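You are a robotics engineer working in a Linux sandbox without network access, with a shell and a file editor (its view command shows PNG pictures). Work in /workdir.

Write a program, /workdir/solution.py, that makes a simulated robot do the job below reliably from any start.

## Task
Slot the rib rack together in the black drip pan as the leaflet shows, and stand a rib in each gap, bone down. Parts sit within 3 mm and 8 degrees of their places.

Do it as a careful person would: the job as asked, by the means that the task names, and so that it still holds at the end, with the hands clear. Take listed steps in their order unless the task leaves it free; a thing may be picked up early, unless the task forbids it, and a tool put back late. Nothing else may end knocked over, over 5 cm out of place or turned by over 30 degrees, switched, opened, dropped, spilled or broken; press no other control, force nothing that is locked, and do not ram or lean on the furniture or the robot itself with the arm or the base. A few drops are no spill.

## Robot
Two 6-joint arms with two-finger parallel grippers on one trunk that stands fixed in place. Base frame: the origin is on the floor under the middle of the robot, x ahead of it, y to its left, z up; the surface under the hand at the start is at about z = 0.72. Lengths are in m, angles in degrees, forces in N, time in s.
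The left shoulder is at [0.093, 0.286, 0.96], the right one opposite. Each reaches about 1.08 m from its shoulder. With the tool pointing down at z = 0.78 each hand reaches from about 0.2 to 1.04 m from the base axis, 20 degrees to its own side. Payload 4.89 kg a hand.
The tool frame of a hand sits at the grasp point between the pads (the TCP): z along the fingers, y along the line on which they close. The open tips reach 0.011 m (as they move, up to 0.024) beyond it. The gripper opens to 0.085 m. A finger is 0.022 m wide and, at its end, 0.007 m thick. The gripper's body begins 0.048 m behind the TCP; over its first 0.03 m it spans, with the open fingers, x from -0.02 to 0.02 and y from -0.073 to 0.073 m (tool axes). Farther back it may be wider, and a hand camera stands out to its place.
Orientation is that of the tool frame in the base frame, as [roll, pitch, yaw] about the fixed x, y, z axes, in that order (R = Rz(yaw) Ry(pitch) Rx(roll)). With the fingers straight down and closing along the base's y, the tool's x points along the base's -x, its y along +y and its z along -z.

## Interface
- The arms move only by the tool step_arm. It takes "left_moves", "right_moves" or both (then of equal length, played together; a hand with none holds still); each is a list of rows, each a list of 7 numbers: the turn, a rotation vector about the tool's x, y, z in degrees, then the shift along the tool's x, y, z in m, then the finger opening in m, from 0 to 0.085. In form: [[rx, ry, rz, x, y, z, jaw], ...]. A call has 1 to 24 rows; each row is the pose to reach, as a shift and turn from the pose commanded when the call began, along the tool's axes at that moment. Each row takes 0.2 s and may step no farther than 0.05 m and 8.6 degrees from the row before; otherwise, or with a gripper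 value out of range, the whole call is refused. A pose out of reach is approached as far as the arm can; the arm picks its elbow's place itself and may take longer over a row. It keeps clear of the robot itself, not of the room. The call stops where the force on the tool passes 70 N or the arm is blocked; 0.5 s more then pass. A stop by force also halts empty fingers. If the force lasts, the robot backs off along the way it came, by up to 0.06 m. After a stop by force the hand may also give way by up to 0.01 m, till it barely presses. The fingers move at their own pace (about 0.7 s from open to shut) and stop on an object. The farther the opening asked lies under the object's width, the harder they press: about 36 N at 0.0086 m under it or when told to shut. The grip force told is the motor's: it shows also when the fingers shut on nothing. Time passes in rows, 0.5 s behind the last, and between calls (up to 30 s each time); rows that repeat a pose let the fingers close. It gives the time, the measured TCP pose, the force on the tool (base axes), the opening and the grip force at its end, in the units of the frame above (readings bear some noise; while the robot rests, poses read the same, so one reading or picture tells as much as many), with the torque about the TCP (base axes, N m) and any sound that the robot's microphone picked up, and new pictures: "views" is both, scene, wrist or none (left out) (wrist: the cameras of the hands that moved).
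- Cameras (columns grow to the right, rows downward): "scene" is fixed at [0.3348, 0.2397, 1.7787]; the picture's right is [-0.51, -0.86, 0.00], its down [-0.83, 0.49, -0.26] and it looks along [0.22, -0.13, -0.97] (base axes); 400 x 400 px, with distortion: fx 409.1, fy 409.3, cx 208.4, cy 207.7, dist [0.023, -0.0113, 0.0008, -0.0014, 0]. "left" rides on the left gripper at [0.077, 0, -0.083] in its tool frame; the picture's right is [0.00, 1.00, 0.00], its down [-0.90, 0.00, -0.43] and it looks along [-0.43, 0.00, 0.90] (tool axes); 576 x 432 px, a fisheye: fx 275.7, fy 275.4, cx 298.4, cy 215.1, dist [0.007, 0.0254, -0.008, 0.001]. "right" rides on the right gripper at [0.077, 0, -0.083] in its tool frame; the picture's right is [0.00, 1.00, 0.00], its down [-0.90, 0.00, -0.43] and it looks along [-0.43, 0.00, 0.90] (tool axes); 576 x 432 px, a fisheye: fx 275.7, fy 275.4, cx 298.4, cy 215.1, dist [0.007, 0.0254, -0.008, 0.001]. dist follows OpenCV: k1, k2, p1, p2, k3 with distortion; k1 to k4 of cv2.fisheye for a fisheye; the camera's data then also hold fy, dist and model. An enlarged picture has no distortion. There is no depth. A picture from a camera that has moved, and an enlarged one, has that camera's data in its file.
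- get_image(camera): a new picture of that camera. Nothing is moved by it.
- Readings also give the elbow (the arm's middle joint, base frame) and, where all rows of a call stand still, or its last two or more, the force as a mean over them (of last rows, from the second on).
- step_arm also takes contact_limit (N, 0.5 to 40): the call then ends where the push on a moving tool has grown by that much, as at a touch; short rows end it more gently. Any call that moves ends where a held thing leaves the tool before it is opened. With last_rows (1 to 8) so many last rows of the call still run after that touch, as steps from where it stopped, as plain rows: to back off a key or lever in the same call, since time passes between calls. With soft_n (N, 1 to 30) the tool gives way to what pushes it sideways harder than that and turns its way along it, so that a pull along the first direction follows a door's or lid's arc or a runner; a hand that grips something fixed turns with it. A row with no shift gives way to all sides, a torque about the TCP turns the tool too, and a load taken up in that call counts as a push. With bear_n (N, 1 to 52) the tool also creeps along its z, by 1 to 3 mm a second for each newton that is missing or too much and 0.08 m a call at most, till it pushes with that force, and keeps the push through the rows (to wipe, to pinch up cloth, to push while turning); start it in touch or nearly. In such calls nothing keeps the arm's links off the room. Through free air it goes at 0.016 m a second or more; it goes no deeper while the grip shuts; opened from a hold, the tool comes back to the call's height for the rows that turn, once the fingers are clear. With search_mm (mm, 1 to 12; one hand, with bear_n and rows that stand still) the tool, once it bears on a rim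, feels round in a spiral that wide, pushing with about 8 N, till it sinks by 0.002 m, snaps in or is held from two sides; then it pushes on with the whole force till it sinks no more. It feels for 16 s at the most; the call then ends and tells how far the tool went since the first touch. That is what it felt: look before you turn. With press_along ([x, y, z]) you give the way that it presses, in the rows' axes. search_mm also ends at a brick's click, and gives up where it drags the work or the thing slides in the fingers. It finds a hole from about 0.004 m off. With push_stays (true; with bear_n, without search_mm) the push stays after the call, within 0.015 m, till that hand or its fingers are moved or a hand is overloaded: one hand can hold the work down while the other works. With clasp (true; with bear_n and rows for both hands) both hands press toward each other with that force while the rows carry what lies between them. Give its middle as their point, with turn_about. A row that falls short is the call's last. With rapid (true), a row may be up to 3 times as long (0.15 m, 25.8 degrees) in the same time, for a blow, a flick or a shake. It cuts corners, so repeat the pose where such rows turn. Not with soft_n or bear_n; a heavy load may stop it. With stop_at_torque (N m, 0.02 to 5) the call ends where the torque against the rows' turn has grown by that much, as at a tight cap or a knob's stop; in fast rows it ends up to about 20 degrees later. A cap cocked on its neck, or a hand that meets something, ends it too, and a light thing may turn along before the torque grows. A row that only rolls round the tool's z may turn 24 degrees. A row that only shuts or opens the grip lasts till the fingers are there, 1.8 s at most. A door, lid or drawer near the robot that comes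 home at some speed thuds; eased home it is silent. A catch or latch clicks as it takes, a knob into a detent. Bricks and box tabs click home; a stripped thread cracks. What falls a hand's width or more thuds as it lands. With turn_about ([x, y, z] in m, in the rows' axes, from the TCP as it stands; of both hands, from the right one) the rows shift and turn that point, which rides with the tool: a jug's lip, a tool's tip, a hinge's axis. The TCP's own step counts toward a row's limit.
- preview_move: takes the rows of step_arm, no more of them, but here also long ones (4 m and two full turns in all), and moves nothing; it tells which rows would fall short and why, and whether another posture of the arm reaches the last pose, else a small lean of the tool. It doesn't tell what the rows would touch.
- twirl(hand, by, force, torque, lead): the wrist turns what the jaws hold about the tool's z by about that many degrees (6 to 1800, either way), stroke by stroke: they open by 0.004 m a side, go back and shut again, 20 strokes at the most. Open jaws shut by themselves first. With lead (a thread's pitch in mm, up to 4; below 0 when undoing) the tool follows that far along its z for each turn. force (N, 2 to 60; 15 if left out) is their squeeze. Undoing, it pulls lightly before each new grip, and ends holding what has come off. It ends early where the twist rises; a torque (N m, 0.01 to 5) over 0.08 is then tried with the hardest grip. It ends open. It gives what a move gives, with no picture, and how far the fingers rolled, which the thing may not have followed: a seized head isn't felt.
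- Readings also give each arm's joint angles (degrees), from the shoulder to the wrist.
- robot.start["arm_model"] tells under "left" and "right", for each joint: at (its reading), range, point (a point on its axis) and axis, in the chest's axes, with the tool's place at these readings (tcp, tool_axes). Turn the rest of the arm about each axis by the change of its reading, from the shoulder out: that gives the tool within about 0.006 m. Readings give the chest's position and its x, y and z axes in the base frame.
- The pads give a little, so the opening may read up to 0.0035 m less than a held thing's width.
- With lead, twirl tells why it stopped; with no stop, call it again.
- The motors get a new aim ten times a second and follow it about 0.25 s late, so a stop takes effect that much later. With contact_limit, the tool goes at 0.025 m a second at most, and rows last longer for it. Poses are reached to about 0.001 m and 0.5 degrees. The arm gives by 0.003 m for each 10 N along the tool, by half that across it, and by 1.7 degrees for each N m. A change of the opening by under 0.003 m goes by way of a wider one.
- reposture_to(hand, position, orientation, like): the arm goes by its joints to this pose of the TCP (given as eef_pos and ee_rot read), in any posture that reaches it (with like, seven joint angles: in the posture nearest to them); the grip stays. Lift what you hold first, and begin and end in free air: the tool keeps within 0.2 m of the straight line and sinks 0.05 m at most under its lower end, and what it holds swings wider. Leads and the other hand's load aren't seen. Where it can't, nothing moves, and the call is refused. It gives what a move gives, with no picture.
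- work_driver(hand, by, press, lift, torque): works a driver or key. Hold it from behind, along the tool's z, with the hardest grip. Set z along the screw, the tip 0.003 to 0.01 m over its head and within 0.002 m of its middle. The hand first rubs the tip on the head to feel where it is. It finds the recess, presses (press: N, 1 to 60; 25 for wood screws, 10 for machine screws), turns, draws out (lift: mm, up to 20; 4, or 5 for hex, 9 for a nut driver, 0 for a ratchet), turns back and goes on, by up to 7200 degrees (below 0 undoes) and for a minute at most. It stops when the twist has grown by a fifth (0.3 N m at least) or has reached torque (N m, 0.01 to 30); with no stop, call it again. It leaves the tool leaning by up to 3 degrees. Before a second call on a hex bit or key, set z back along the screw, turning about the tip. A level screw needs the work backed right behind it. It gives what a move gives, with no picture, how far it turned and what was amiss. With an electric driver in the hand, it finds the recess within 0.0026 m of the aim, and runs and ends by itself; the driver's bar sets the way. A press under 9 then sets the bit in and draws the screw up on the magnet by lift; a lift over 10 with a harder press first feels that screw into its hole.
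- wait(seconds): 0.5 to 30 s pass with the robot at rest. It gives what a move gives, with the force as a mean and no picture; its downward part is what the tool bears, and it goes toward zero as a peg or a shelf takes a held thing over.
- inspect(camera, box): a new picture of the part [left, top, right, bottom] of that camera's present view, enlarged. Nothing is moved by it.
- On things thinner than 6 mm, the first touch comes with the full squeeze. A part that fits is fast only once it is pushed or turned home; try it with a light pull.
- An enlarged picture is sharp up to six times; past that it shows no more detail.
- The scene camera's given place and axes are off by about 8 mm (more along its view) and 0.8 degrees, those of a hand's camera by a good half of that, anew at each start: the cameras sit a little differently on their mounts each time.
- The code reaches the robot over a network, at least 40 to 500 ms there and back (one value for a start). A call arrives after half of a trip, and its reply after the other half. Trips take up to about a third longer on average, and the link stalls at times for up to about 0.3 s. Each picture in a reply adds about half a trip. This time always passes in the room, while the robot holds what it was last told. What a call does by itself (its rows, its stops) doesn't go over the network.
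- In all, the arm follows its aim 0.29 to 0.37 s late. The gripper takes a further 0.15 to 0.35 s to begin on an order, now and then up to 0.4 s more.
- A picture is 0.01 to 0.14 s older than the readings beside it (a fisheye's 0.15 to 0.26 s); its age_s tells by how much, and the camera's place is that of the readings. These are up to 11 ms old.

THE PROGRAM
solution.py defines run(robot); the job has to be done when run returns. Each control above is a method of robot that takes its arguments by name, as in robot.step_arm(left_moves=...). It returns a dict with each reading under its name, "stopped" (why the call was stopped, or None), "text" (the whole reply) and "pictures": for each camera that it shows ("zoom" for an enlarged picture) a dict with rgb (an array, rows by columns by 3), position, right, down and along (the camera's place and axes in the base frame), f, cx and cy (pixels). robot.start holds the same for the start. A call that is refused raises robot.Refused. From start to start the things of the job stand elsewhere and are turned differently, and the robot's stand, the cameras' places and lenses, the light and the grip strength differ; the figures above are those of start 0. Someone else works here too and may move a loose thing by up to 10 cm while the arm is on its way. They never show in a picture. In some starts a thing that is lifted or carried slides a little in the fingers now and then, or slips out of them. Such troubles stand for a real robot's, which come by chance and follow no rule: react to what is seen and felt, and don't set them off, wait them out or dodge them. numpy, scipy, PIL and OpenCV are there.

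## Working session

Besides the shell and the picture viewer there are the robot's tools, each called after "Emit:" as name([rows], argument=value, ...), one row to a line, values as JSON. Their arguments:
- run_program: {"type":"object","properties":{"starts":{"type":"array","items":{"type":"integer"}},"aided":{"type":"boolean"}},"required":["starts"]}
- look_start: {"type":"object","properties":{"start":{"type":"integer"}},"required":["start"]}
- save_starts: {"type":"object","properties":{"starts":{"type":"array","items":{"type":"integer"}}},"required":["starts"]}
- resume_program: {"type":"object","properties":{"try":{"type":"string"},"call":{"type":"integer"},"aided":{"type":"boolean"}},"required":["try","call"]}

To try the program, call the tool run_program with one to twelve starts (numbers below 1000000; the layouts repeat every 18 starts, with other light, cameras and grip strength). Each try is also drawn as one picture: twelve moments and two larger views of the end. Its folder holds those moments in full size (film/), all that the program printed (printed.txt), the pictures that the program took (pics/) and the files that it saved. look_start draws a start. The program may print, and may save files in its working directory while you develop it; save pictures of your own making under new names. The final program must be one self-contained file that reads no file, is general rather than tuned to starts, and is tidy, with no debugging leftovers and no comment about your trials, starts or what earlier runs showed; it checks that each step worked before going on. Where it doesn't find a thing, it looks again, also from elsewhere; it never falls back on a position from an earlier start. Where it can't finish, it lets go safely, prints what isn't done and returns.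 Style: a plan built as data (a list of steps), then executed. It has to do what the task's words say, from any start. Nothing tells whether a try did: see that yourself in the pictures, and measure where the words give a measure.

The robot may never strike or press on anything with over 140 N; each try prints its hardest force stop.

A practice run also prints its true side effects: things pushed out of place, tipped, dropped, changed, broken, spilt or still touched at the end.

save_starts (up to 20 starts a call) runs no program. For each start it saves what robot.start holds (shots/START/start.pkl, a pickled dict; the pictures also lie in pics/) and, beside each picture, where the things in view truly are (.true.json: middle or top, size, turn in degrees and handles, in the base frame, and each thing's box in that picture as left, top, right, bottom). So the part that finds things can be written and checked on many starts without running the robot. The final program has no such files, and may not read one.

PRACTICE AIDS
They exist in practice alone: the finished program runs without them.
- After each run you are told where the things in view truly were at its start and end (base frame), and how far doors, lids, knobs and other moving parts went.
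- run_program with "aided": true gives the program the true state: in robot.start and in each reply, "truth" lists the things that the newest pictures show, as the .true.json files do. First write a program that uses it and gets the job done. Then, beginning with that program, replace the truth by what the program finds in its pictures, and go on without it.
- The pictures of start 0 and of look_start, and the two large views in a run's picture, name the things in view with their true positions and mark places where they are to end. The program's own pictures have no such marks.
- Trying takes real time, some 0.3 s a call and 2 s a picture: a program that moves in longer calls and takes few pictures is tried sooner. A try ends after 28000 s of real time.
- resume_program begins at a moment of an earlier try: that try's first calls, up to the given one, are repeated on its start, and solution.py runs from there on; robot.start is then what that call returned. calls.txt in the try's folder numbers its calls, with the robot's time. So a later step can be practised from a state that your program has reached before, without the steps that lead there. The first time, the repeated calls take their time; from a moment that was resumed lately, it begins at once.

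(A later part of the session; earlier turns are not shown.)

```bash
cd /workdir; cat src/40_calibration.py src/41_fitting.py src/42_pan.py src/43_plates.py
```

```text
# ---------------------------------------------------------------- calibration

def landmarks(view):
    """Rays and descriptors of the marks that a picture shows."""
    grey = cv2.createCLAHE(2.0, (6, 6)).apply(cv2.cvtColor(view.rgb, cv2.COLOR_RGB2GRAY))
    finder = cv2.SIFT_create(1500, 3, 0.02, 10, 1.4, True)
    points, descriptors = finder.detectAndCompute(grey, view.open_area.astype(np.uint8))
    return view.bearings(np.array([point.pt for point in points]).reshape(-1, 2)), descriptors


def ray_misses(a, b, rays_a, rays_b):
    """By what angle the rays of two cameras miss each other."""
    one, other = rays_a @ a[:3, :3].T, rays_b @ b[:3, :3].T
    base = unit(b[:3, 3] - a[:3, 3])
    normal_one, normal_other = np.cross(base, one), np.cross(base, other)
    scale = np.sqrt((normal_one ** 2).sum(1) + (normal_other ** 2).sum(1) + 1e-4)
    return (normal_one * other).sum(1) / scale


def meeting_points(a, b, rays_a, rays_b):
    """Where the rays of two cameras meet, for those that do so at a clear angle."""
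    one, other = rays_a @ a[:3, :3].T, rays_b @ b[:3, :3].T
    normal = np.cross(one, other)
    distance = (np.cross(b[:3, 3] - a[:3, 3], other) * normal).sum(1) / np.maximum((normal ** 2).sum(1), 1e-9)
    meet = (np.abs(ray_misses(a, b, rays_a, rays_b)) < 0.002) & (np.linalg.norm(normal, axis=1) > 0.12) & (distance > 0)
    return (a[:3, 3] + distance[:, None] * one)[meet]


def calibrate(views):
    """Sets each camera's mount so that the rays to the same marks meet. Returns where they meet."""
    hands = list({view.hand.side: view.hand for view in views}.values())
    marks = [landmarks(view) for view in views]
    pairs = []
    for i, j in combinations(range(len(views)), 2):
        if min(len(marks[i][0]), len(marks[j][0])) < 2:
            continue
        matches = cv2.BFMatcher().knnMatch(marks[i][1], marks[j][1], k=2)
        index = np.array([(m.queryIdx, m.trainIdx) for m, n in matches if m.distance < 0.75 * n.distance], int)
        rays = [marks[k][0][index.reshape(-1, 2)[:, n]] for n, k in enumerate((i, j))]
        likely = np.abs(ray_misses(views[i].pose, views[j].pose, *rays)) < 0.05
        pairs.append((views[i], views[j], rays[0][likely], rays[1][likely]))

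    def misses(mounts):
        for hand, mount in zip(hands, mounts.reshape(-1, 6)):
            hand.mount = twist(mount)
        return np.concatenate([ray_misses(a.pose, b.pose, *rays) for a, b, *rays in pairs])

    mounts = np.zeros(6 * len(hands))
    for scale in (0.01, 0.003, 0.001):
        mounts = least_squares(lambda m: np.r_[misses(m), 0.05 * m], mounts, loss="cauchy", f_scale=scale,
                               x_scale=0.005, max_nfev=25).x
    misses(mounts)
    return np.vstack([meeting_points(a.pose, b.pose, *rays) for a, b, *rays in pairs])


def find_leaflet(marks, pan):
    """The leaning sheet behind the pan, from the printed marks that stand over the table there."""
    x, y, z = (marks - (*pan.place[:2], TABLE)).T
    foot = x - z * np.tan(np.radians(LEAFLET_LEAN))
    on = (z > 0.04) & (z < 0.27) & (foot > 0.1) & (foot < 0.45) & (np.abs(y) < 0.4)
    line = np.array([0.0, np.median(foot[on]) if on.any() else 0.0])
    for width in (0.03, 0.015, 0.01):
        on &= np.abs(foot - np.polyval(line, y)) < width
        if on.sum() < 20:
            return None
        line = np.polyfit(y[on], foot[on], 1)
    middle = np.percentile(y[on], (1, 99)).mean()
    place = shift(*(pan.place[:2] + (np.polyval(line, middle), middle)), TABLE)
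    return Thing("leaflet", place @ turn("z", 90 - np.degrees(np.arctan(line[0]))) @ turn("x", LEAFLET_LEAN)
                 @ shift(0, -SIZE["leaflet"][1] / 2, SIZE["leaflet"][2] / 2))
# ---------------------------------------------------------------- finding shapes in pictures

CELL = 0.004


def plan_view(views, feature, height, centre, half):
    """A feature of the pictures laid out on a level plane: its grid, mean value and whether it was seen."""
    xs, ys = (c + np.arange(-h, h + CELL / 2, CELL) for c, h in zip(centre[:2], half))
    grid = np.stack([*np.meshgrid(xs, ys, indexing="ij"), np.full((len(xs), len(ys)), height)], axis=-1)
    total, weight = np.zeros(grid.shape[:2]), np.zeros(grid.shape[:2])
    for view in views:
        steepness = np.maximum(unit(view.eye - grid)[..., 2], 0)
        share = view.sample(view.open_area, grid) * steepness ** 4
        total += share * view.sample(getattr(view, feature), grid)
        weight += share
    return grid, (total / np.maximum(weight, 1e-6)).astype(np.float32), weight > 0.02


def match_rectangle(grid, values, seen, size, yaws, band, margin=0.016):
    """How well a rectangle, high inside its rim and low around it, fits at each cell, and at which yaw."""
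    radius = int(np.hypot(*size[:2]) / 2 / CELL + margin / CELL) + 1
    cells = CELL * lattice(range(-radius, radius + 1), range(-radius, radius + 1), [0])
    signed = ((values - 0.5) * seen).astype(np.float32)
    scores = []
    for yaw in yaws:
        beyond = (np.abs(carry(turn("z", -yaw), cells))[:, :2] - np.array(size[:2]) / 2).max(axis=1)
        inner, outer = (beyond < 0) & (beyond > -band), (beyond > 0.002) & (beyond < margin)
        kernel = (inner / inner.sum() - outer / outer.sum()).reshape(2 * radius + 1, -1)
        scores.append(cv2.filter2D(signed, -1, kernel.astype(np.float32), borderType=cv2.BORDER_CONSTANT))
    return np.max(scores, axis=0), np.asarray(yaws)[np.argmax(scores, axis=0)]


def along_lines(starts, ends, spacing):
    """Points on straight lines, and the direction of the line at each."""
    points, directions = [np.zeros((0, 3))], [np.zeros((0, 3))]
    lengths = np.linalg.norm(np.subtract(ends, starts), axis=-1)
    marks = np.r_[0, np.cumsum(lengths)]
    for start, end, length, passed in zip(starts, ends, lengths, marks):
        places = np.arange((spacing / 2 - passed) % spacing, length, spacing)
        direction = unit(np.subtract(end, start))
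        points.append(start + places[:, None] * direction)
        directions.append(np.tile(direction, (len(places), 1)))
    return np.vstack(points), np.vstack(directions)


def silhouette(view, pose, corners, spacing):
    """The outline of a convex body as this view shows it, running so that its outside is on the left."""
    rays = unit(corners - carry(inverse(pose), view.eye))
    along = unit(rays.mean(axis=0))
    right = unit(np.cross(along, np.eye(3)[np.argmin(np.abs(along))]))
    flat = np.column_stack([rays @ right, rays @ np.cross(along, right)]) / np.maximum(rays @ along, 0.02)[:, None]
    ring = corners[cv2.convexHull(flat.astype(np.float32), returnPoints=False)[:, 0]]
    return along_lines(ring, np.roll(ring, -1, axis=0), spacing)


def hidden(view, points, things):
    """Which points lie behind one of the things, as seen from this view; a part also spoils what is next to it."""
    covered = np.zeros(len(points), bool)
    for thing in things:
        back = inverse(thing.pose)
        eye = carry(back, view.eye)
        ray = carry(back, points) - eye
        ray[np.abs(ray) < 1e-9] = 1e-9
        half = thing.size / 2 + (-0.002 if thing.kind in BEARERS else 0.002)
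        near, far = np.sort([(sign * half - eye) / ray for sign in (-1, 1)], axis=0)
        covered |= (near.max(axis=1) < np.minimum(far.min(axis=1), 1)) & (far.min(axis=1) > 0)
    return covered


def fit_outline(thing, views, lines, response, freedom, reaches, covers=()):
    """Moves a thing's model onto the edges in the pictures.

    lines(view, pose) gives points and directions in the thing's frame; response(view, pixels, scale)
    rates each step of the pixel rows that cross them; freedom gives how far each of the three shifts
    and turns of the levelled thing may be in doubt (0 holds it fast). Returns the pose, the share of
    the points in view that lie on an edge, and their number.
    """
    pose = start = levelled(thing.pose)
    attitude, free = inverse(start) @ thing.pose, np.flatnonzero(freedom)
    doubt = np.asarray(freedom, float)[free]
    for reach in reaches:
        slopes, offsets, weights = [], [], []
        for view in views:
            points, directions = (carry(attitude, part) for part in lines(view, pose @ attitude))
            world = carry(pose, points)
            pixels = view.project(world)
            tangent = unit(view.project(carry(pose, points + 1e-4 * directions)) - pixels)
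            normal = tangent[:, ::-1] * [1, -1]
            slope = np.stack([((view.project(carry(pose @ twist(1e-4 * np.eye(6)[k]), points)) - pixels)
                               * normal).sum(axis=1) / 1e-4 for k in free], axis=1)
            scale = view.focal[0] / np.linalg.norm(world - view.eye, axis=1)
            limit = np.maximum(reach * scale, 2.0)
            steps = np.arange(-np.ceil(limit.max(initial=2)) - 8, np.ceil(limit.max(initial=2)) + 8.1, 0.5)
            rows = pixels[:, None] + steps[:, None] * normal[:, None]
            rating = response(view, rows, scale) * (np.abs(steps) <= limit[:, None])
            rating *= (1 - 0.4 * (steps / limit[:, None]) ** 2) * pixel_values(view.open_area, rows)
            best = np.clip(rating.argmax(axis=1), 1, len(steps) - 2)
            before, peak, after = (rating[np.arange(len(best)), best + k] for k in (-1, 0, 1))
            offset = steps[best] + 0.25 * np.clip((after - before) / np.maximum(2 * peak - before - after, 1e-6), -1, 1)
            shown = (pixel_values(view.open_area, pixels) > 0.5) & ~hidden(view, world, covers)
            slopes.append(slope[shown] / scale[shown, None])
            offsets.append(offset[shown] / scale[shown])
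            weights.append(np.clip(peak, 0, 1)[shown] * np.minimum(scale[shown] / 1500, 1) ** 2)
        slope, offset, weight = np.vstack(slopes), np.concatenate(offsets), np.concatenate(weights)
        if len(offset) < 8:
            return thing.pose, 0.0, 0
        drift, change = untwist(inverse(start) @ pose)[free], np.zeros(len(free))
        for width in reach * np.array([1, 0.6, 0.35, 0.25, 0.25]):
            trust = weight / (1 + ((offset - slope @ change) / width) ** 2) ** 2 / 0.002 ** 2
            change = np.linalg.solve(slope.T @ (slope * trust[:, None]) + np.diag(doubt ** -2.0),
                                     slope.T @ (offset * trust) - drift / doubt ** 2)
        pose = pose @ twist(np.eye(6)[free].T @ change)
    agree = (np.abs(offset - slope @ change) < 0.6 * reach) & (weight > 0.25 * np.percentile(weight, 75)) & (weight > 0)
    return pose @ attitude, agree.mean(), int(agree.sum())


def step_across(values, gap=2):
    """The rise of the values across each step of their rows."""
    padded = np.pad(values, [(0, 0), (gap, gap)] + [(0, 0)] * (values.ndim - 2), mode="edge")
    return padded[:, 2 * gap:] - padded[:, :-2 * gap]


def rounded_ring(length, width, radius, height):
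    """The corners of a level rectangle with round corners."""
    angles = np.radians(np.linspace(0, 90, 5))
    quarter = np.column_stack([length / 2 - radius * (1 - np.cos(angles)), width / 2 - radius * (1 - np.sin(angles)),
                               np.full(5, height)])
    return np.vstack([quarter * [a, b, 1] for a in (1, -1) for b in (1, -1)])


def peaks(score, least, radius):
    """The cells that top their surroundings, the best first."""
    width = 2 * int(radius / CELL) + 1
    cells = np.argwhere((score >= cv2.dilate(score, np.ones((width, width), np.uint8))) & (score > least))
    return sorted(map(tuple, cells), key=lambda cell: -score[cell])


def best_views(views, point, count):
    """The views that show a point from nearest by."""
    shown = [view for view in views if view.sample(view.open_area, point[None])[0] > 0.5]
    return sorted(shown, key=lambda view: np.linalg.norm(view.eye - point))[:count]


LEVEL = (0.05, 0.05, 0, 0, 0, 0.3)
FREE = (0.05, 0.05, 0.03, 0.3, 0.3, 0.3)
# ---------------------------------------------------------------- the pan and the stand

PAN_BODY = np.vstack([rounded_ring(0.1893, 0.3093, 0.017, height) for height in (0.0105, -0.0063)])


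def pan_pieces(pan):
    """The pan's floor and what stands up from it."""
    places = [("long rim", 0.09 * sign, 0) for sign in (1, -1)] + [("short rim", 0, 0.15 * sign) for sign in (1, -1)]
    places += [("clip", x, y) for x, y in product(RAILS, (0.129, -0.129))]
    return [Thing("floor", raised(pan.pose, -0.01)), *(Thing(kind, pan.pose @ shift(x, y)) for kind, x, y in places)]


def refine_pan(pan, views, covers=(), reaches=(0.004, 0.002, 0.0012)):
    def response(view, rows, scale):
        light = pixel_values(view.lightness, rows)
        return step_across(np.minimum(light, 1.0)) / 0.25 * (1 - ramp(np.roll(light, 6, axis=1), 0.4, 0.6))

    return fit_outline(pan, views, lambda view, pose: silhouette(view, pose, PAN_BODY, 0.004), response,
                       LEVEL, reaches, covers)


def fit_pan(rough, views, covers):
    """The best fit near a rough place, which the shade beside a neighbour may have drawn aside."""
    starts = [Thing("pan", rough.pose @ shift(x, y)) for x, y in lattice((0, -0.012, 0.012), (0, -0.012, 0.012))]
    fits = [refine_pan(start, views, covers, (0.01, 0.005, 0.002, 0.0012)) for start in starts]
    return max(fits, key=lambda fit: fit[1])


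def find_pan(views):
    grid, values, seen = plan_view(views, "darkness", TABLE + 0.018, (0.72, -0.05), (0.32, 0.55))
    score, yaw = match_rectangle(grid, values, seen, SIZE["pan"], np.arange(-45, 46, 3), 0.022)
    best = np.unravel_index(score.argmax(), score.shape)
    return Thing("pan", shift(*grid[best][:2], TABLE + SIZE["pan"][2] / 2) @ turn("z", yaw[best])), score[best]


STAND_BODY = lattice((-0.145, 0.145), (-0.087, 0.087), (-0.0105, 0.0105))


def refine_stand(stand, views, covers=(), reaches=(0.008, 0.004, 0.002)):
    def response(view, rows, scale):
        wood = pixel_values(view.woodiness, rows)
        return -step_across(wood) / 0.4 * (1 - ramp(np.roll(wood, -14, axis=1), 0.75, 0.95))

    return fit_outline(stand, views, lambda view, pose: silhouette(view, pose, STAND_BODY, 0.005), response,
                       LEVEL, reaches, covers)


def find_stand(views, near):
    grid, values, seen = plan_view(views, "woodiness", TABLE + 0.02, near, (0.3, 0.3))
    score, yaw = match_rectangle(grid, values, seen, SIZE["stand"], np.arange(-45, 46, 3), 0.04)
    best = np.unravel_index(score.argmax(), score.shape)
    rough = shift(*grid[best][:2], TABLE + SIZE["stand"][2] / 2) @ turn("z", yaw[best])
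    # The dividers hide one side of the stand, so places to both sides are tried too.
    fits = [refine_stand(Thing("stand", rough @ shift(y=aside)), views) for aside in np.linspace(-0.036, 0.036, 7)]
    pose, share, _ = max(fits, key=lambda fit: fit[1])
    return Thing("stand", pose), share * (score[best] > 0.25)
# ---------------------------------------------------------------- the plates

SLOTS = np.array([-0.11, -0.055, 0.0, 0.055, 0.11])
RAILS = np.array([-0.035, 0.035])


def upper_edge(kind, eye, spacing):
    """Points on a plate's upper edge, weighted by how well they show from the eye.

    Points in the slots and just beyond the ends, where no edge may show, have negative weights.
    """
    half, _, top = np.array(SIZE[kind]) / 2
    cut = CHAMFER[kind]
    corners = np.array([(half - cut, 0, top), (half, 0, top - cut - 1e-4), (half, 0, 0.013 - top)])
    ring = np.vstack([corners[::-1] * [-1, 1, 1], corners])
    points, directions = along_lines(ring[:-1], ring[1:], spacing)
    facing = (unit(eye - points) * np.cross(directions, (0, 1, 0))).sum(axis=1)
    weights = ramp(facing, 0.15, 0.6) * np.where(np.abs(directions[:, 2]) > 0.9, 0.2, 1) * spacing / 0.002
    bearing = (ring[:, 0] - eye[0]) / np.maximum(eye[2] - ring[:, 2], 0.01)
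    outward = lattice((0.001, 0.002, 0.003, 0.005, 0.007, 0.009), [0], [0])
    gaps = [ring[bearing.argmin()] - outward, ring[bearing.argmax()] + outward]
    if kind == "rail":
        weights *= np.abs(points[:, :1] - SLOTS).min(axis=1) > 0.005
        gaps += [lattice(slot + np.array([-0.0015, 0, 0.0015]), [0], [top]) for slot in SLOTS]
    gaps = np.vstack(gaps)
    weights = np.r_[weights, -ramp(unit(eye - gaps)[:, 2], 0.15, 0.6)]
    points = np.vstack([points, gaps])
    return points, weights * np.minimum(0.2 / np.linalg.norm(eye - points, axis=1), 1) ** 2


def edge_scores(kind, poses, views, spacing=0.002):
    """For each of these poses of a plate, the share of its upper edge that shows as a bright line."""
    middle = poses[len(poses) // 2]
    total, shown = np.zeros(len(poses)), 0.0
    for view in views:
        points, weights = upper_edge(kind, carry(inverse(middle), view.eye), spacing)
        world = points @ poses[:, :3, :3].transpose(0, 2, 1) + poses[:, None, :3, 3]
        pixels = view.project(world)
        side = view.project(world + 0.0015 * poses[:, None, :3, 1]) - pixels
        side += 2.5 * unit(side)
        flanks = np.maximum(pixel_values(view.sheen, pixels + side), pixel_values(view.sheen, pixels - side))
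        core = (pixel_values(view.sheen, pixels + 0.25 * side) + pixel_values(view.sheen, pixels - 0.25 * side)) / 2
        line = np.tanh(np.maximum(core - flanks, 0) / 0.25)
        weights = weights * pixel_values(view.open_area, pixels)
        total += (weights * (line - 0.35)).sum(axis=1)
        shown += np.maximum(weights, 0).sum(axis=1).max()
    return 0.35 + total / max(shown, 12)


def search_pose(pose, score, spans):
    """The best pose nearby. Each of the spans is one round: (axis, half width, steps) for every axis tried."""
    best = 0.0
    for span in spans:
        changes = np.zeros((int(np.prod([steps for _, _, steps in span])), 6))
        changes[:, [axis for axis, _, _ in span]] = lattice(*[np.linspace(-half, half, steps) for _, half, steps in span])
        moves = np.tile(np.eye(4), (len(changes), 1, 1))
        moves[:, :3, :3], moves[:, :3, 3] = Rotation.from_rotvec(changes[:, 3:]).as_matrix(), changes[:, :3]
        scores = score(pose @ moves)
        best = scores.max()
        weights = np.maximum(scores - 0.985 * best, 0) + 1e-9
        pose = pose @ twist(weights @ changes / weights.sum())
    return pose, best


def refine_plate(plate, views, reach=0.03):
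    """Fits a plate to its upper edge. Returns its pose and how much of that edge was seen."""
    rounds = (((0, 0.4 * reach, 5), (1, 0.23 * reach, 11), (5, 0.02, 3)), ((1, 0.0015, 7), (5, 0.012, 7)),
              ((0, reach, 121),), ((1, 0.001, 7), (5, 0.005, 5)))
    return search_pose(plate.pose, lambda poses: edge_scores(plate.kind, poses, views), rounds)


def find_plates(views, stand, kinds, known):
    """The plates of these kinds that stand in the grooves; less proof will do where one is known to have stood."""
    plates, places = [], lattice(np.linspace(-0.13, 0.13, 66), np.linspace(-0.006, 0.006, 9))
    for groove in GROOVES:
        found, taken = [], []
        for kind in kinds:
            height = GROOVE_FOOT + (SIZE[kind][2] - SIZE["stand"][2]) / 2
            poses = np.array([stand.pose @ shift(along, groove + aside, height) for along, aside in places])
            scores = edge_scores(kind, poses, views, spacing=0.005)
            for plate in known:
                scores += 0.08 * (plate.kind == kind) * (np.linalg.norm(poses[:, :3, 3] - plate.place, axis=1) < 0.004)
            # A stretch of a rail's edge may pass for a divider, so a rail in its usual place goes first.
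            ranks = scores + 0.1 * (kind == "rail") * (np.abs(places[:, 0]) < 0.012)
            found += [(ranks[k], Thing(kind, poses[k])) for k in np.flatnonzero(scores > 0.45)]
        for _, plate in sorted(found, key=lambda item: -item[0]):
            if all(apart(plate.pose, other.pose)[0] > (plate.size[0] + other.size[0]) / 2 - 0.01 for other in taken):
                taken.append(plate)
        plates += taken
    return plates
```

```bash
cd /workdir; cat src/50_moves.py src/55_looking.py
```

```text
# ---------------------------------------------------------------- getting about

CARRY_FOOT = TABLE + 0.115
SHRUB_CORNER = np.array([-0.23, 0.452])


def clearance(tools, opening, things, sink=0.0):
    """The least distance of a hand from the things and the table, in any of these poses."""
    points = np.vstack([carry(tool, hand_points(opening, sink)) for tool in tools])
    least = points[:, 2].min() - TABLE
    for thing in things:
        low = points[:, 2] < thing.place[2] + half_height(thing) + least
        least = box_distance(points[low], thing).min(initial=least)
    return least


class Mover:
    """Moves the hands about the table, clear of the shrub, the leaflet and each other."""

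    def __init__(self, robot):
        self.hands = {side: Hand(robot, side) for side in ("right", "left")}
        self.shrub = self.leaflet = None

    def other(self, hand):
        return self.hands["left" if hand.side == "right" else "right"]

    def room(self, hand, tool):
        """Free space between an arm and the shrub at the table's left end."""
        if self.shrub is None:
            return 1.0
        elbow, joint, side, _ = hand.limb(tool)
        share = np.linspace(0, 1, 15)[:, None]
        points = np.vstack([elbow + share * (joint - elbow) - 0.007 * side, joint + 0.02 * side, tool[:3, 3]])
        radius = np.r_[0.062 - 0.016 * share[:, 0] ** 2, 0.043, 0.075]
        short = self.shrub - points[:, :2]
        return (np.linalg.norm(np.maximum(short, 0), axis=1) + np.minimum(short.max(axis=1), 0) - radius).min()

    def allows(self, hand, tool):
        return hand.reaches(tool) and self.room(hand, tool) > 0

    def within_reach(self, hand, tool):
        """The nearest pose with the same orientation that the arm can take with room to spare."""
        home = unit((hand.base - tool[:3, 3]) * [1, 1, 0])
        tall = [self.leaflet] if self.leaflet else []
        for distance, way in product(np.arange(0, 0.4, 0.02), (home, [0, -1, 0], [-1, 0, 0])):
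            pose = moved(tool, distance * np.array(way))
            if (hand.limb(pose)[3] < hand.STRETCH - 0.01 and self.room(hand, pose) > 0.02
                    and clearance([pose], 0.085, tall) > 0.03):
                return pose
        return PARKED[hand.side]

    def route(self, hand, goal):
        """Poses that lead to the goal by the shortest of a few ways that keep off the shrub, leaflet and other hand."""
        start, escape = hand.aim, []
        if self.room(hand, start) < -0.004:
            start = self.within_reach(hand, start)
            escape = [start]

        def margins(pose):
            sheet = clearance([pose], hand.jaw, [self.leaflet]) if self.leaflet else 1.0
            own_side = hand.outward * (pose[1, 3] - self.other(hand).aim[1, 3])
            return np.array([self.room(hand, pose), sheet, hand.STRETCH + 0.03 - hand.limb(pose)[3], own_side])

        wanted = np.minimum(np.minimum(margins(start), margins(goal)), 0.025) - 0.002
        asides = [shift(0, -0.1), shift(-0.08, -0.16), shift(-0.12, 0)]
        ways = [[]] + [[aside @ end] for aside in asides for end in (goal, start)]
        ways += [[one @ start, other @ goal] for one, other in product(asides, asides)]

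        def shortfall(vias):
            path = [start, *vias, goal]
            poses = [between(a, b, share) for a, b in zip(path, path[1:]) for share in np.linspace(0.08, 1, 12)]
            return max(max((wanted - margins(pose)).max() for pose in poses), 0)

        best = next((vias for vias in ways if shortfall(vias) == 0), None)
        return [*escape, *(min(ways, key=shortfall) if best is None else best), goal]

    def go(self, hand, goal, settle=0):
        """Goes to a pose in the free air over the table; after a stop, once more from a little higher."""
        for _ in range(2):
            if not hand.move(*self.route(hand, goal), settle=settle):
                return
            if hand.load and not hand.holds(hand.load):
                return
            hand.move(raised(hand.aim, 0.03))
        raise Trouble(f"the {hand.side} hand's way is blocked")

    def travel(self, hand, goal, settle=2):
        self.park(self.other(hand))
        self.go(hand, goal, settle)

    def park(self, hand):
        if not hand.parked:
            self.go(hand, PARKED[hand.side])

    def nearer_hand(self, point):
        tool = shift(point[0], point[1], TABLE + 0.2) @ downward()
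        return min(self.hands.values(),
                   key=lambda hand: apart(self.within_reach(hand, tool), tool)[0] + 0.03 * hand.parked)

    def view_from(self, hand, point, distance, yaw=0, pitch=0, roll=0):
        """A picture of a point, taken from that distance or from as near as the arm can."""
        tool = downward(yaw, pitch, roll)
        tool[:3, 3] = point - tool[:3, :3] @ (distance * unit(np.array([-0.25, 0, 0.97])) + CAMERA)
        tool[2, 3] = max(tool[2, 3], TABLE + (0.25 if hand.load else 0.16))
        if not hand.load:
            hand.jaw = 0.085
        self.travel(hand, self.within_reach(hand, tool))
        return hand.look()
# ---------------------------------------------------------------- looking round

# Each hand's first views: the spot (ahead, outward), its distance, and the hand's yaw, pitch and roll.
SURVEY = ((-0.02, 0.02, 0.33, 0, 0, 0), (0.03, 0.09, 0.25, -80, 0, 0), (0.08, 0.04, 0.38, -35, 30, 0),
          (-0.08, -0.06, 0.25, 0, 0, 24), (0.0, -0.08, 0.38, 70, 0, 0), (-0.04, 0.1, 0.28, 10, 10, -22))
# The leans from which a spot is studied, three at a time.
GLANCES = ((0, 0, 0), (0, 28, 14), (0, 8, -22), (50, 10, 0), (-50, 10, 0), (0, 30, -12), (20, 0, 20), (0, 18, 0),
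           (-30, 0, -14))
# Spots around the pan from which the whole table is seen.
SPOTS = ((0.0, -0.28), (0.16, -0.25), (0.12, 0.0), (-0.12, -0.05), (0.0, 0.22))


def gaps():
    return [step for step in PLAN if step.part == "rib"]


class Watcher(Mover):
    """Knows where the things are: the plates in the stand (`stock`), fitted (`rack`) or elsewhere (`strays`)."""

    def __init__(self, robot):
        super().__init__(robot)
        self.first_views = [hand.view(robot.start, side) for side, hand in self.hands.items()]
        self.pan = self.stand = None
        self.pan_dragged, self.vain_searches = False, 0
        self.stock, self.strays, self.ribs, self.rack = [], [], [], []

    def seat(self, step):
        height = SEAT_FOOT[step.part] + (SIZE[step.part][2] - SIZE["pan"][2]) / 2
        return self.pan.pose @ shift(step.across, step.along, height) @ turn("z", 90 * (step.part == "rail"))

    def things(self, but=None):
        fitted = [Thing(step.part, self.seat(step)) for step in self.rack]
        known = [*pan_pieces(self.pan), self.stand, self.leaflet, *self.stock, *self.strays, *self.ribs, *fitted]
        return [thing for thing in known if thing and thing is not but]

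    def covers(self, but=None):
        """The things that may hide another's outline."""
        loads = [Thing(hand.load.kind, hand.measured @ inverse(hand.held)) for hand in self.hands.values() if hand.load]
        return [thing for thing in self.things(but) + loads if thing.kind in ("rail", "divider", "rib")]

    def in_the_way(self, thing):
        """Whether a loose part lies where the rack belongs."""
        return box_distance(body_points(thing), Thing("rack", self.pan.pose)).min() < 0

    def study(self, point, round_number=0, distance=0.26, hand=None):
        """Three views of a spot; each round takes them from other sides."""
        hand = hand or self.nearer_hand(point)
        first = 3 * (round_number % 3)
        return [self.view_from(hand, np.array(point), distance, *lean) for lean in GLANCES[first:first + 3]]

    def survey(self, _step):
        self.pan, score = find_pan(self.first_views)
        for y in (-0.1, -0.3, 0.05):
            if score < 0.35:
                self.pan, score = find_pan(self.study((0.68, y, TABLE), 0, 0.4, self.hands["right"]))
        if score < 0.35:
            raise Trouble("the pan is not to be seen")
        self.shrub = self.pan.place[:2] + SHRUB_CORNER
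        views = []
        for nearer in (0.0, 0.04):
            for side, middle in (("right", -0.14), ("left", 0.02)):
                hand = self.hands[side]
                for ahead, out, distance, yaw, pitch, roll in SURVEY:
                    spot = self.pan.place + (ahead - nearer, middle + out * hand.outward, 0)
                    views.append(self.view_from(hand, spot, distance + nearer, yaw * hand.outward, pitch, roll))
            marks = calibrate(views)
            if len(marks) > 400:
                break
        else:
            raise Trouble("the cameras do not agree with each other")
        self.leaflet, rough = find_leaflet(marks, self.pan), self.pan
        self.locate_pan(views)
        if apart(rough.pose, self.pan.pose)[0] < 0.025:
            self.shrub = self.pan.place[:2] + SHRUB_CORNER
        self.ribs = self.ribs_seen(views, self.pan.place + (0.03, -0.08, 0), (0.3, 0.45))
        self.stand = find_stand(views[-6:], self.pan.place + (0, 0.25, 0))[0]
        self.locate_plates(0)

    def locate_pan(self, views, hand=None):
        for round_number in range(4):
            if round_number or not views:
                views = self.study(self.pan.place, round_number, 0.33, hand)
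            pan, score = find_pan(views)
            pan.pose, share, count = fit_pan(pan, views, self.covers())
            if score > 0.3 and share > 0.68 - 0.03 * round_number and count > 100:
                for rib in filter(self.in_the_way, self.ribs):
                    rib.pose = pan.pose @ inverse(self.pan.pose) @ rib.pose
                self.pan, self.pan_dragged = pan, False
                return
        raise Trouble("the pan is not to be seen")

    def check_pan(self, view):
        """Follows the pan if it has crept, and finds it anew if it has been moved."""
        pose, share, count = refine_pan(self.pan, [view], [self.stand, *self.covers()])
        if share > 0.68 and count > 50 and apart(self.pan.pose, pose)[0] < 0.002:
            self.pan.pose = between(self.pan.pose, pose, 0.4 * share ** 2)
        else:
            self.locate_pan([], view.hand)

    def locate_plates(self, round_number):
        hand = self.nearer_hand(self.stand.place)
        yaw, pitch, roll = GLANCES[round_number % len(GLANCES)]
        views = [self.view_from(hand, carry(self.stand.pose, spot), 0.25, yaw, pitch + more, roll)
                 for spot, more in (((-0.02, -0.04, 0.02), 0), ((0.03, 0.04, 0.03), 20), ((-0.04, 0.05, 0.03), 0))]
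        # A plate that lies on the stand hides its edge, so its last known place counts for something.
        pose, share, _ = refine_stand(self.stand, views, self.strays)
        fits = [(Thing("stand", pose), share + 0.1), find_stand(views, self.stand.place)]
        kinds = [kind for kind in CHAMFER if self.wanted(kind)]
        finds = [(find_plates(views, stand, kinds, self.stock), stand, share) for stand, share in fits if share > 0.3]
        self.stock, self.stand, _ = max(finds, key=lambda find: 0.15 * len(find[0]) + find[2],
                                        default=([], self.stand, 0))
        self.strays = [plate for plate in self.strays if not overlaps(plate, self.stock)]

    def wanted(self, kind):
        """How many plates of a kind are still to be fitted."""
        return sum(step.part == kind and step not in self.rack for step in PLAN)

    def missing(self, kind):
        """How many plates of a kind are not accounted for."""
        return self.wanted(kind) - sum(plate.kind == kind for plate in self.stock + self.strays)

    def face(self, plate):
        """Three views of a plate from the side to which its upper face is turned."""
        ahead, left, _ = np.degrees(np.arcsin(plate.pose[:3, 1])) * np.sign(plate.pose[2, 1])
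        pitch, roll, hand = np.clip(-ahead, 0, 20), np.clip(-left, -22, 22), self.nearer_hand(plate.place)
        return [self.view_from(hand, plate.place, 0.23, 0, pitch + more, roll + aside)
                for more, aside in ((-10, 10), (12, 0), (-10, -10))]

    def locate_strays(self, kind, point):
        """Finds the missing plates that lie around a point. A doubtful find has to show in new views as well."""
        point = np.array([point[0], point[1], TABLE + 0.03])
        views = self.study(point, self.vain_searches, 0.28) + self.study(point, self.vain_searches + 1, 0.28)
        while self.missing(kind) > 0:
            things = self.things()
            plate, score = find_fallen(kind, views, point, things)
            if 0.34 < score < 0.52:
                facing = self.face(plate)
                plate, _ = rate_fallen(plate, facing + best_views(views, plate.place, 4), things)
                score = rate_fallen(plate, facing, things)[1] + 0.1
                views = views + facing
            if score < 0.52:
                return
            self.strays.append(bedded(settle_lean(plate, views, things), things))

    def gather(self, kind, near):
        """Looks for the plates of a kind till all are accounted for: in the stand, near a point, then everywhere."""
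        spots = [near, self.stand.place, self.pan.place, *(self.pan.place + (*spot, 0) for spot in SPOTS)]
        for round_number, spot in enumerate(spots):
            if round_number < 3:
                self.locate_plates(round_number)
            if self.missing(kind) > 0:
                if round_number == 0:
                    with suppress(Trouble):
                        self.locate_pan([])
                self.locate_strays(kind, spot)
            if self.missing(kind) <= 0:
                return
        self.vain_searches += 1

    def ribs_seen(self, views, centre, half=(0.2, 0.2)):
        """The ribs that these views show around a centre, but for those printed on the leaflet."""
        found = find_ribs(views, centre, half, [thing for thing in self.covers() if thing.kind != "rib"], self.ribs)
        return [rib for rib in found if not self.leaflet or box_distance(rib.place, self.leaflet) > 0.012]

    def locate_ribs(self, point, round_number=0):
        """Finds anew the ribs that lie around a point; one that has toppled is also seen from its end and its side."""
        views = self.study((point[0], point[1], TABLE + 0.04), round_number)
        found = self.ribs_seen(views, point)
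        toppled = [rib for rib in found if tilt(rib.pose) > 15 or rib.place[2] > TABLE + 0.08]
        for rib, (aside, pitch) in product(toppled[:2], ((0, 35), (90, 20))):
            yaw = (heading(levelled(rib.pose)) + aside + 90) % 180 - 90
            views.append(self.view_from(self.nearer_hand(rib.place), rib.place, 0.25, yaw, pitch))
        if toppled:
            found = self.ribs_seen(views, point)
        kept = [rib for rib in self.ribs if np.abs(rib.place - point)[:2].max() > 0.13
                or self.in_the_way(rib) and tilt(rib.pose) < 5 and looks_meaty(rib, views)]
        self.ribs = found + [rib for rib in kept if clear_of(rib, found)]

    def gather_ribs(self, near, first_round=0):
        """Looks for the ribs till all are accounted for: near a point from all sides, then everywhere."""
        spots = [near, near, *(self.pan.place + (*spot, 0) for spot in SPOTS)]
        for round_number, spot in enumerate(spots, first_round):
            self.locate_ribs(spot, round_number)
            if len(self.ribs) >= len(gaps()):
                return

    def confirm(self, thing, views):
        """Fits a thing where it is thought to be. Returns how far off that was, or None if it is not there."""
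        stands, seen = tilt(thing.pose) < 15, False
        if thing.kind == "rib":
            pose, share, count = refine_rib(thing, views, self.covers(thing))
            seen = share > (0.62 if stands else 0.45) and count > 30
        elif not stands:
            pose, share = refine_fallen(thing, views, self.things(thing), LEVEL)
            seen = share > 0.38
        if not seen and thing.kind != "rib" and tilt(thing.pose) < 60:
            pose, share = refine_plate(thing, views, 0.03 if stands else 0.005)
            seen = share > 0.45
        if not seen:
            return None
        off, thing.pose = apart(thing.pose, pose)[0], pose
        return off
```

```bash
cd /workdir; cat src/57_grips.py src/60_handling.py
```

```text
# ---------------------------------------------------------------- choosing a grip or a push

# The ways in which a part may be gripped, the plainest first: lean along and across it, place along it, depth, opening.
GRIPS = {
    "rail": ((0, 12, -12, 24), (0,), (0, 0.015, -0.015, 0.03, -0.03), (0.018, 0.014), (0.018,)),
    "divider": ((0, 15, 30, 38, 45), (0,), (0, -0.012, -0.024), (0.028, 0.022), (0.02,)),
    "rib": ((0, 15, -15, 28, -28), (0,), (0, 0.02, -0.02), (0.016, 0.013), (0.06, 0.052, 0.046, 0.043)),
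    "far rib": ((0, 15, -15, 28, -28), (0, 10, -10, 18, -18, 25, -25), (0, 0.02, -0.02), (0.032, 0.026),
                (0.07, 0.06, 0.052)),
    "stray rail": ((0, 15), (0,), (0, 0.022, -0.022, 0.036, -0.036, 0.05, -0.05), (0.018, 0.013), (0.018, 0.012)),
    "stray divider": ((0, 15, 30), (0,), (0, 0.022, -0.022, 0.034, -0.034), (0.028, 0.02, 0.015), (0.02, 0.014)),
    "stray rib": ((0, 15, -15, 28, -28, 38), (0,), (0, 0.022, -0.022), (0.016, 0.013), (0.066, 0.054, 0.044)),
    "lying rail": ((0,), (0,), (0.028, -0.028, 0.04, -0.04, 0.014, -0.014, 0), (0,), (0.048, 0.043)),
    "lying divider": ((0,), (0,), (0.028, -0.028, 0.016, -0.016), (0,), (0.075, 0.071)),
    "lying rib": ((0, 15, 28), (0,), (0.028, -0.028, 0.04, -0.04), (0.026, 0.02), (0.076, 0.066, 0.06)),
}
# Where a part may pass from hand to hand: shift ahead of the pan's middle, shift to the left, yaw.
STATIONS = [(x, y, yaw) for yaw in (0, 35, -35) for x, y in ((0, 0), (-0.07, -0.05), (-0.07, -0.16), (-0.04, -0.26))]


@dataclass
class Grip:
    """`local` is the tool in the thing's frame, and `up` the way in that frame from which it comes.

    The open fingers come in `aside` of that place. `goal` is where the grip brings the thing, `reverse`
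    says that it arrives end for end, and `then` is the grip with which the other hand takes it over there.
    """

    hand: Hand
    local: np.ndarray
    up: np.ndarray
    aside: float
    opening: float
    goal: np.ndarray
    reverse: bool
    cost: float
    then: "Grip" = None

    def tool(self, thing, short=0.0):
        return thing.pose @ moved(self.local, short * self.up + (0, self.aside, 0))


def grip_pose(size, pitch, roll, offset, depth):
    """The tool in a thing's frame, with its lowest finger corner `depth` under the thing's top."""
    lean = downward(0, pitch, roll)
    tips = carry(lean, lattice((-0.011, 0.011), (-size[1] / 2, size[1] / 2), [tip_reach(size[1])]))
    return shift(offset - 0.012 * lean[0, 2], -0.012 * lean[1, 2], size[2] / 2 - depth - tips[:, 2].min()) @ lean


def lift_to_carry(thing):
    """How far a thing has to rise to pass over everything on the table."""
    return max(CARRY_FOOT - thing.place[2] + half_height(thing), 0.05)


def cheapest(plans):
    return min(filter(None, plans), key=lambda plan: plan.cost, default=None)


def squared(found, planned):
    """The planned hold of a thing, moved and leaned in the pads' plane to where the tool was found."""
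    error = untwist(inverse(planned) @ found)
    return planned @ twist(error * [1, 0, 1, 0, 1, 0])


@dataclass
class Push:
    hand: Hand
    thing: Thing
    tool: np.ndarray
    stroke: np.ndarray
    cost: float = 0.0


class Planner(Watcher):
    """Chooses how to get hold of a part."""

    def choose_grip(self, thing, goal, others, ways, side=0, hands=None, end=0):
        """The plainest grip with which one arm can take the thing and bring it to the goal, or None.

        `side` turns the grip about the thing's length, for a thing that does not stand the right way up;
        the sign of `end` asks for a hold toward that end of the goal.
        """
        ways, face = GRIPS[ways], turn("x", side)
        size = thing.size[[0, 2, 1]] if side % 180 else thing.size
        options = sorted(((pitch / 25) ** 2 + 0.1 * (pitch < 0) + abs(roll) / 7 + abs(abs(offset) - ways[2][0]) / 0.015
                          + (ways[3][0] - depth) / 0.006 + (ways[4][0] - opening) / 0.012,
                          pitch, roll, offset, depth, opening) for pitch, roll, offset, depth, opening in product(*ways))
        rises, best = (lift_to_carry(thing), lift_to_carry(thing.at(goal))), None
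        # A thing that is nearly at its goal is approached from there, where its neighbours leave most room.
        miss = carry(inverse(thing.pose), goal[:3, 3])
        aside = np.clip(miss[1], -0.002, 0.002) if np.linalg.norm(miss) < 0.008 else 0.0
        for (cost, *shape, opening), half_turn in product(options, (0, 180)):
            if best and cost >= best.cost:
                break
            local = face @ turn("z", half_turn) @ grip_pose(size, *shape)
            take, gap = thing.pose @ shift(y=aside) @ local, None
            for hand, reverse in product(hands or self.hands.values(), (False, True)):
                put = goal @ turn("z", 180 * reverse) @ local
                poses = [take, put, raised(take, rises[0]), raised(put, rises[1])]
                yaws = np.abs([heading(take), heading(put)])
                if (yaws.max() > (150 if side else 125) or max(take[2, 2], put[2, 2]) > -0.5
                        or end * carry(inverse(goal), put[:3, 3])[0] < -0.001
                        or not all(self.allows(hand, pose) for pose in poses)):
                    continue
                if gap is None:
                    way_in = sweep(take, 0.03 * (thing.pose @ face)[:3, 2])
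                    gap = clearance(way_in, opening, others, 0.007 * (size[2] < 0.01))
                least = min(gap, clearance([put], round(size[1] + 0.004, 4), others) + 0.003)
                room = min(self.room(hand, pose) for pose in poses)
                total = (cost + max(0.02 - room, 0) / 0.015 + max(0.004 - least, 0) / 0.001 + yaws.sum() / 400
                         + 0.3 * hand.parked)
                if least > 0 and (best is None or total < best.cost):
                    best = Grip(hand, local, face[:3, 2], aside, opening, goal, reverse, total)
        return best

    def choose_turn(self, thing, goal, others, side):
        """The grips with which a thing on its side is stood up: it passes from hand to hand, leaning halfway."""
        def crowd(station):
            below = np.array([*station[:2, 3], TABLE + 0.05])
            return sum(box_distance(below, other) < 0.06 for other in others if other.kind in ("rib", "divider"))

        best = None
        stations = [shift(*(self.pan.place[:2] + (x, y)), CARRY_FOOT + 0.04) @ turn("z", yaw) for x, y, yaw in STATIONS]
        # A rib is not passed on over the rack or other ribs if there is room elsewhere.
        for number, level in enumerate(sorted(stations, key=crowd) if thing.kind == "rib" else stations):
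            if best and best.cost < 4 + 0.3 * number:
                break
            for giver, end in product(self.hands.values(), (-1, 1)):
                station = level @ turn("x", 45 * giver.outward)
                grip = self.choose_grip(thing, station, others, "lying " + thing.kind, side, [giver], end)
                if grip:
                    tool = station @ turn("z", 180 * grip.reverse) @ grip.local
                    body = Thing("gripper", tool @ shift(z=FINGER_TIP - SIZE["gripper"][2] / 2))
                    grip.then = self.choose_grip(thing.at(station), goal, [body, *others], "stray " + thing.kind,
                                                 0, [self.other(giver)])
                if grip and grip.then:
                    grip.cost += grip.then.cost + 0.3 * number
                    best = cheapest([best, grip])
        return best

    def plan_grip(self, thing, goal, others=None):
        """The best way to bring a part to its goal however it lies, or None."""
        others = self.things(but=thing) if others is None else others
        if thing.fumbles > 1:
            return None
        if tilt(thing.pose) < 5 and thing not in self.strays:
            return self.choose_grip(thing, goal, others, thing.kind)
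        direct = tilt(thing.pose) < 58 and self.choose_grip(thing, goal, others, "stray " + thing.kind)
        return direct or cheapest(self.choose_turn(thing, goal, others, side) for side in (90, -90)
                                  if tilt(thing.pose @ turn("x", side)) < 50)

    def choose_push(self, thing, others, way, spots):
        """The plainest pose from which a shut hand can push the thing this way at one of the spots, or None."""
        ahead, bearing = unit(way), np.degrees(np.arctan2(way[1], way[0]))
        for pitch, gap, spot, yaw in product((0, -28, 28, -38, 38, -48, 48), (0.02, 0.03), spots,
                                             (90, -90, 0, 180, 65, -65, 115, -115, 45, -45, 135, -135)):
            tip = spot - gap * ahead + (0.011 * abs(np.sin(np.radians(pitch))) - 0.002) * UP
            tool = shift(*tip) @ downward(bearing + yaw, pitch) @ shift(z=-FINGER_TIP)
            stroke = way + (gap - 0.01) * ahead
            poses = [raised(pose, rise) for pose in (tool, moved(tool, stroke)) for rise in (0, 0.08)]
            hands = [hand for hand in self.hands.values() if all(self.allows(hand, pose) for pose in poses)]
            if (hands and abs(heading(tool)) < 150
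                    and clearance(sweep(raised(tool, 0.005), 0.045 * UP), 0, [thing, *others]) > 0.003
                    and clearance(sweep(raised(tool, 0.005), stroke), 0, others) > 0.003):
                return Push(max(hands, key=lambda hand: self.room(hand, tool)), thing, tool, stroke)
        return None

    def slides_freely(self, thing, others, way):
        """Whether a thing can slide this way without running into another or toward the table's edges."""
        path = np.array([body_points(thing.at(pose)) for pose in sweep(thing.pose, way)])
        gaps = [box_distance(path, other).min(axis=1) for other in others if box_distance(thing.place, other) < 0.3]
        before, after = (np.abs(place - self.pan.place) - (0.14, 0.3, 1) for place in (thing.place, thing.place + way))
        return (all(gap.min() > min(gap[0], 0.004) - 0.003 for gap in gaps)
                and (after <= np.maximum(before, 0) + 0.005).all())

    def plan_push(self, thing, goal):
        """The push after which a part is easiest to grip; failing that, one that makes it lie differently."""
        others, half, best = self.things(but=thing), thing.size / 2, None
        axes = [0] + [axis for axis in (1, 2) if abs(thing.pose[2, axis]) < 0.5 and half[axis] > 0.01]
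        for distance, axis, sign in product((0.025, 0.04, 0.06, 0.1, 0.15, 0.18), axes, (1, -1)):
            way = distance * unit(sign * thing.pose[:3, axis] * [1, 1, 0])
            if best and best.cost < distance / 0.06 or not self.slides_freely(thing, others, way):
                continue
            asides = [(0, 0, -share * half[2]) for share in (0, 0.4, 0.7)] if axis == 0 else lattice((0, 0.02, -0.02), [0], [0])
            push = self.choose_push(thing, others, way, carry(thing.pose, asides - sign * half * np.eye(3)[axis]))
            if push:
                after = thing.at(moved(thing.pose, way))
                on_stand = [(np.abs(carry(inverse(self.stand.pose), place)[:2]) < self.stand.size[:2] / 2 - 0.015).all()
                            for place in (thing.place, after.place)]
                grip = on_stand[0] == on_stand[1] and self.plan_grip(after, goal, others)
                push.cost = grip.cost + distance / 0.06 if grip else 30 + abs(distance - 0.06)
                best = cheapest([best, push])
        return best
# ---------------------------------------------------------------- taking and setting down

# The ribs are set this share farther apart than their gaps, so that the opening fingers clear their neighbours.
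RIB_SPREAD = 0.011


class Dropped(Exception):
    """A part has left the fingers on the way, over this place."""

    def __init__(self, place):
        super().__init__()
        self.place = place


class Handler(Planner):
    """Takes, carries and sets down the parts. A hand's `held` is its tool in the frame of its `load`."""

    def knows(self, thing):
        return thing in self.stock + self.strays + self.ribs

    def forget(self, thing):
        for group in (self.stock, self.strays, self.ribs):
            if thing in group:
                group.remove(thing)

    def take(self, thing, grip):
        """Looks at the thing from ever nearer, grips it and lifts it. Returns the hand that has it then, or None."""
        hand, views = grip.hand, []
        over = grip.tool(thing, 0.04)
        over = raised(over, max(lift_to_carry(thing) - 0.06, CARRY_FOOT - TABLE - clearance([over], 0.05, []), 0.01))
        hand.jaw = max(grip.opening, 0.05)
        for pose in [self.within_reach(hand, shift(y=-0.09) @ over)] * (thing.kind != "rib") + [over]:
            self.travel(hand, pose)
            views.append(hand.look())
        off = self.confirm(thing, views)
        if off is not None and off < 0.012:
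            hand.jaw = grip.opening
            hand.move(grip.tool(thing, 0.04), settle=2)
            off = self.confirm(thing, views + [hand.look()])
            if off is not None and off < 0.004:
                if self.close_on(thing, grip):
                    self.lift(thing, grip)
                    return self.hand_over(hand, grip) if grip.then else hand
                thing.fumbles += 1
            hand.move(grip.tool(thing, 0.04), step=0.012)
            hand.move(raised(hand.aim, max(over[2, 3] - hand.aim[2, 3], 0)))
        if off is None:
            self.forget(thing)
        return None

    def close_on(self, thing, grip):
        """Brings the fingers round a thing and shuts them. Returns whether they hold it."""
        hand, flat = grip.hand, np.abs(grip.up) @ thing.size < 0.01
        hand.move(grip.tool(thing, 0.034))
        touched = hand.move(grip.tool(thing), step=0.005, contact_limit=6)
        if touched and not (flat and apart(hand.measured, grip.tool(thing))[0] < 0.003):
            return False
        hand.held = grip.local
        # A flat plate is pinched by its edges: the tips feel for what bears it, and grow longer as they shut.
        if flat and (touched or hand.move(grip.tool(thing, -0.009), step=0.002, contact_limit=3)):
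            hand.move(hand.aim @ shift(z=tip_reach(grip.opening) - tip_reach(hand.span(thing)) + 0.001))
        hand.set_jaw(max(hand.span(thing) - 0.012, 0))
        if not hand.holds(thing):
            hand.set_jaw(grip.opening)
            return False
        # The pads centre the thing and square it to themselves; along them it stays where it was.
        hand.held = turn("z", 180 * grip.reverse) @ squared(inverse(thing.pose) @ hand.measured, grip.local)
        return True

    def lift(self, thing, grip):
        hand, out = grip.hand, 0.02 * thing.pose[:3, :3] @ grip.up
        hand.load, rise = thing, lift_to_carry(thing)
        thing.pose = thing.pose @ turn("z", 180 * grip.reverse)
        self.forget(thing)
        hand.move(moved(hand.aim, out), step=0.01)
        self.carry(hand, raised(hand.aim, rise - out[2]))

    def hand_over(self, giver, grip):
        """Passes the held thing to the other hand, which grips it from its top. Returns that hand."""
        taker = grip.then.hand
        self.carry(giver, grip.goal @ giver.held, settle=2)
        for _ in range(3):
            thing = giver.load.at(giver.measured @ inverse(giver.held))
            taker.jaw = grip.then.opening
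            self.go(taker, grip.then.tool(thing, 0.09))
            held = self.close_on(thing, grip.then)
            if held:
                break
            taker.move(grip.then.tool(thing, 0.09), step=0.015)
            giver.play([giver.aim])
            self.check_hold(giver)
        else:
            raise Trouble("a part does not pass from hand to hand")
        taker.load, giver.load = thing.at(grip.then.goal), None
        giver.set_jaw(grip.opening)
        giver.move(giver.aim @ shift(z=-0.03), step=0.01)
        giver.move(giver.aim @ shift(z=-0.08))
        return taker

    def check_hold(self, hand):
        if not hand.holds(hand.load):
            hand.load = None
            raise Dropped(hand.measured[:3, 3])

    def carry(self, hand, goal, settle=0):
        self.check_hold(hand)
        self.travel(hand, goal, settle)
        self.check_hold(hand)

    def follow_slide(self, hand, view):
        """Notes how a rib has slid between the pads."""
        rib = Thing("rib", hand.measured @ inverse(hand.held))
        pose, share, count = refine_rib(rib, [view], (), (0.01, 0, 0.01, 0, 0.08, 0), (0.012, 0.006, 0.003, 0.0015))
        if share > 0.6 and count > 30:
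            hand.held = inverse(pose) @ hand.measured

    def lower(self, hand, step):
        """Brings the held part over its seat and lowers it till it touches. Returns the tool's pose for the seat."""
        part = hand.load
        self.carry(hand, raised(self.seat(step) @ hand.held, lift_to_carry(part.at(self.seat(step)))), settle=2)
        view = hand.look()
        if part.kind == "rib":
            self.follow_slide(hand, view)
        self.check_pan(view)
        goal = self.seat(step) @ shift(y=RIB_SPREAD * step.along * (part.kind == "rib")) @ hand.held
        self.carry(hand, raised(goal, lift_to_carry(part.at(self.seat(step)))))
        self.carry(hand, raised(goal, ENTRY[part.kind] + 0.018))
        if not hand.move(raised(goal, NARROWS[part.kind] + 0.004), step=0.004, contact_limit=5):
            over = hand.trimmed(raised(goal, NARROWS[part.kind] + 0.003))
            hand.move(over, hand.trimmed(raised(goal, -0.002)), step=0.003, contact_limit=5)
        return goal

    def work_in(self, hand, goal, width):
        """Presses a plate that has caught on a rim and feels for its slot. Returns how far it stays short."""
        def short():
            return hand.measured[2, 3] - goal[2, 3]

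        for spiral in (0, width, width, width):
            before = short()
            if before < 0.0025 or not hand.holds(hand.load):
                break
            hand.bear_down(spiral)
            self.pan_dragged = self.pan_dragged or spiral > 0
            if spiral and before - short() < 0.002:
                break
        return short()

    def centre(self, hand, goal):
        """Slides a rib on the rails by what the arm has missed."""
        for _ in range(2):
            miss = (goal[:3, 3] - hand.measured[:3, 3]) * (1, 1, 0)
            if 0.0006 < np.linalg.norm(miss) < 0.003:
                hand.move(moved(hand.aim, 0.8 * miss), settle=1)

    def let_go(self, hand):
        hand.load = None
        hand.set_jaw(hand.width + (0.0034 if hand.width > 0.01 else 0.009))
        hand.move(raised(hand.aim, 0.036), step=0.012)

    def set_down(self, hand, place):
        """Lowers the held thing onto this place and lets go."""
        thing, goal = hand.load, place @ hand.held
        self.carry(hand, raised(goal, lift_to_carry(thing.at(place))))
        self.carry(hand, raised(goal, 0.03))
        hand.move(raised(goal, -0.012), step=0.004, contact_limit=5)
        self.let_go(hand)
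        hand.move(raised(hand.aim, 0.05))
        thing.pose = place

    def feel_height(self, hand, step):
        """Presses lightly on a plate. Returns how far its top stands over where it belongs, or None."""
        seat, size = self.seat(step), SIZE[step.part]
        choices = [seat @ turn("z", half) @ grip_pose(size, pitch, 0, 0.014 * (step.part == "rail"), 0)
                   for pitch in (0, 15, 30) for half in (0, 180)]
        tool = min(choices, key=lambda pose: (abs(heading(pose) - heading(hand.aim)) > 60) + (not hand.reaches(raised(pose, 0.085))))
        hand.jaw = 0.0
        hand.move(raised(hand.aim, 0.012), raised(tool, max(hand.aim[2, 3] - tool[2, 3], 0.03)), settle=2)
        touched = hand.move(raised(tool, -0.005), step=0.003, contact_limit=6)
        height = hand.measured[2, 3] - tool[2, 3]
        hand.move(raised(tool, 0.085))
        return height if touched else None

    def shove(self, push):
        """Pushes a thing along with the shut fingers, as far as it goes easily."""
        hand, tool = push.hand, push.tool
        hand.jaw = 0.0
        self.travel(hand, raised(tool, max(CARRY_FOOT + 0.02 - tool[2, 3], 0.08)))
        hand.move(raised(tool, 0.045))
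        if hand.move(tool, step=0.005, contact_limit=5):
            hand.move(raised(hand.aim, 0.001))
        if hand.aim[2, 3] < tool[2, 3] + 0.005:
            hand.move(moved(hand.aim, push.stroke), step=0.005, contact_limit=6)
            hand.move(moved(hand.aim, -0.006 * unit(push.stroke)))
        hand.move(raised(hand.aim, 0.09))
        self.forget(push.thing)
        return push.thing.place + push.stroke
```

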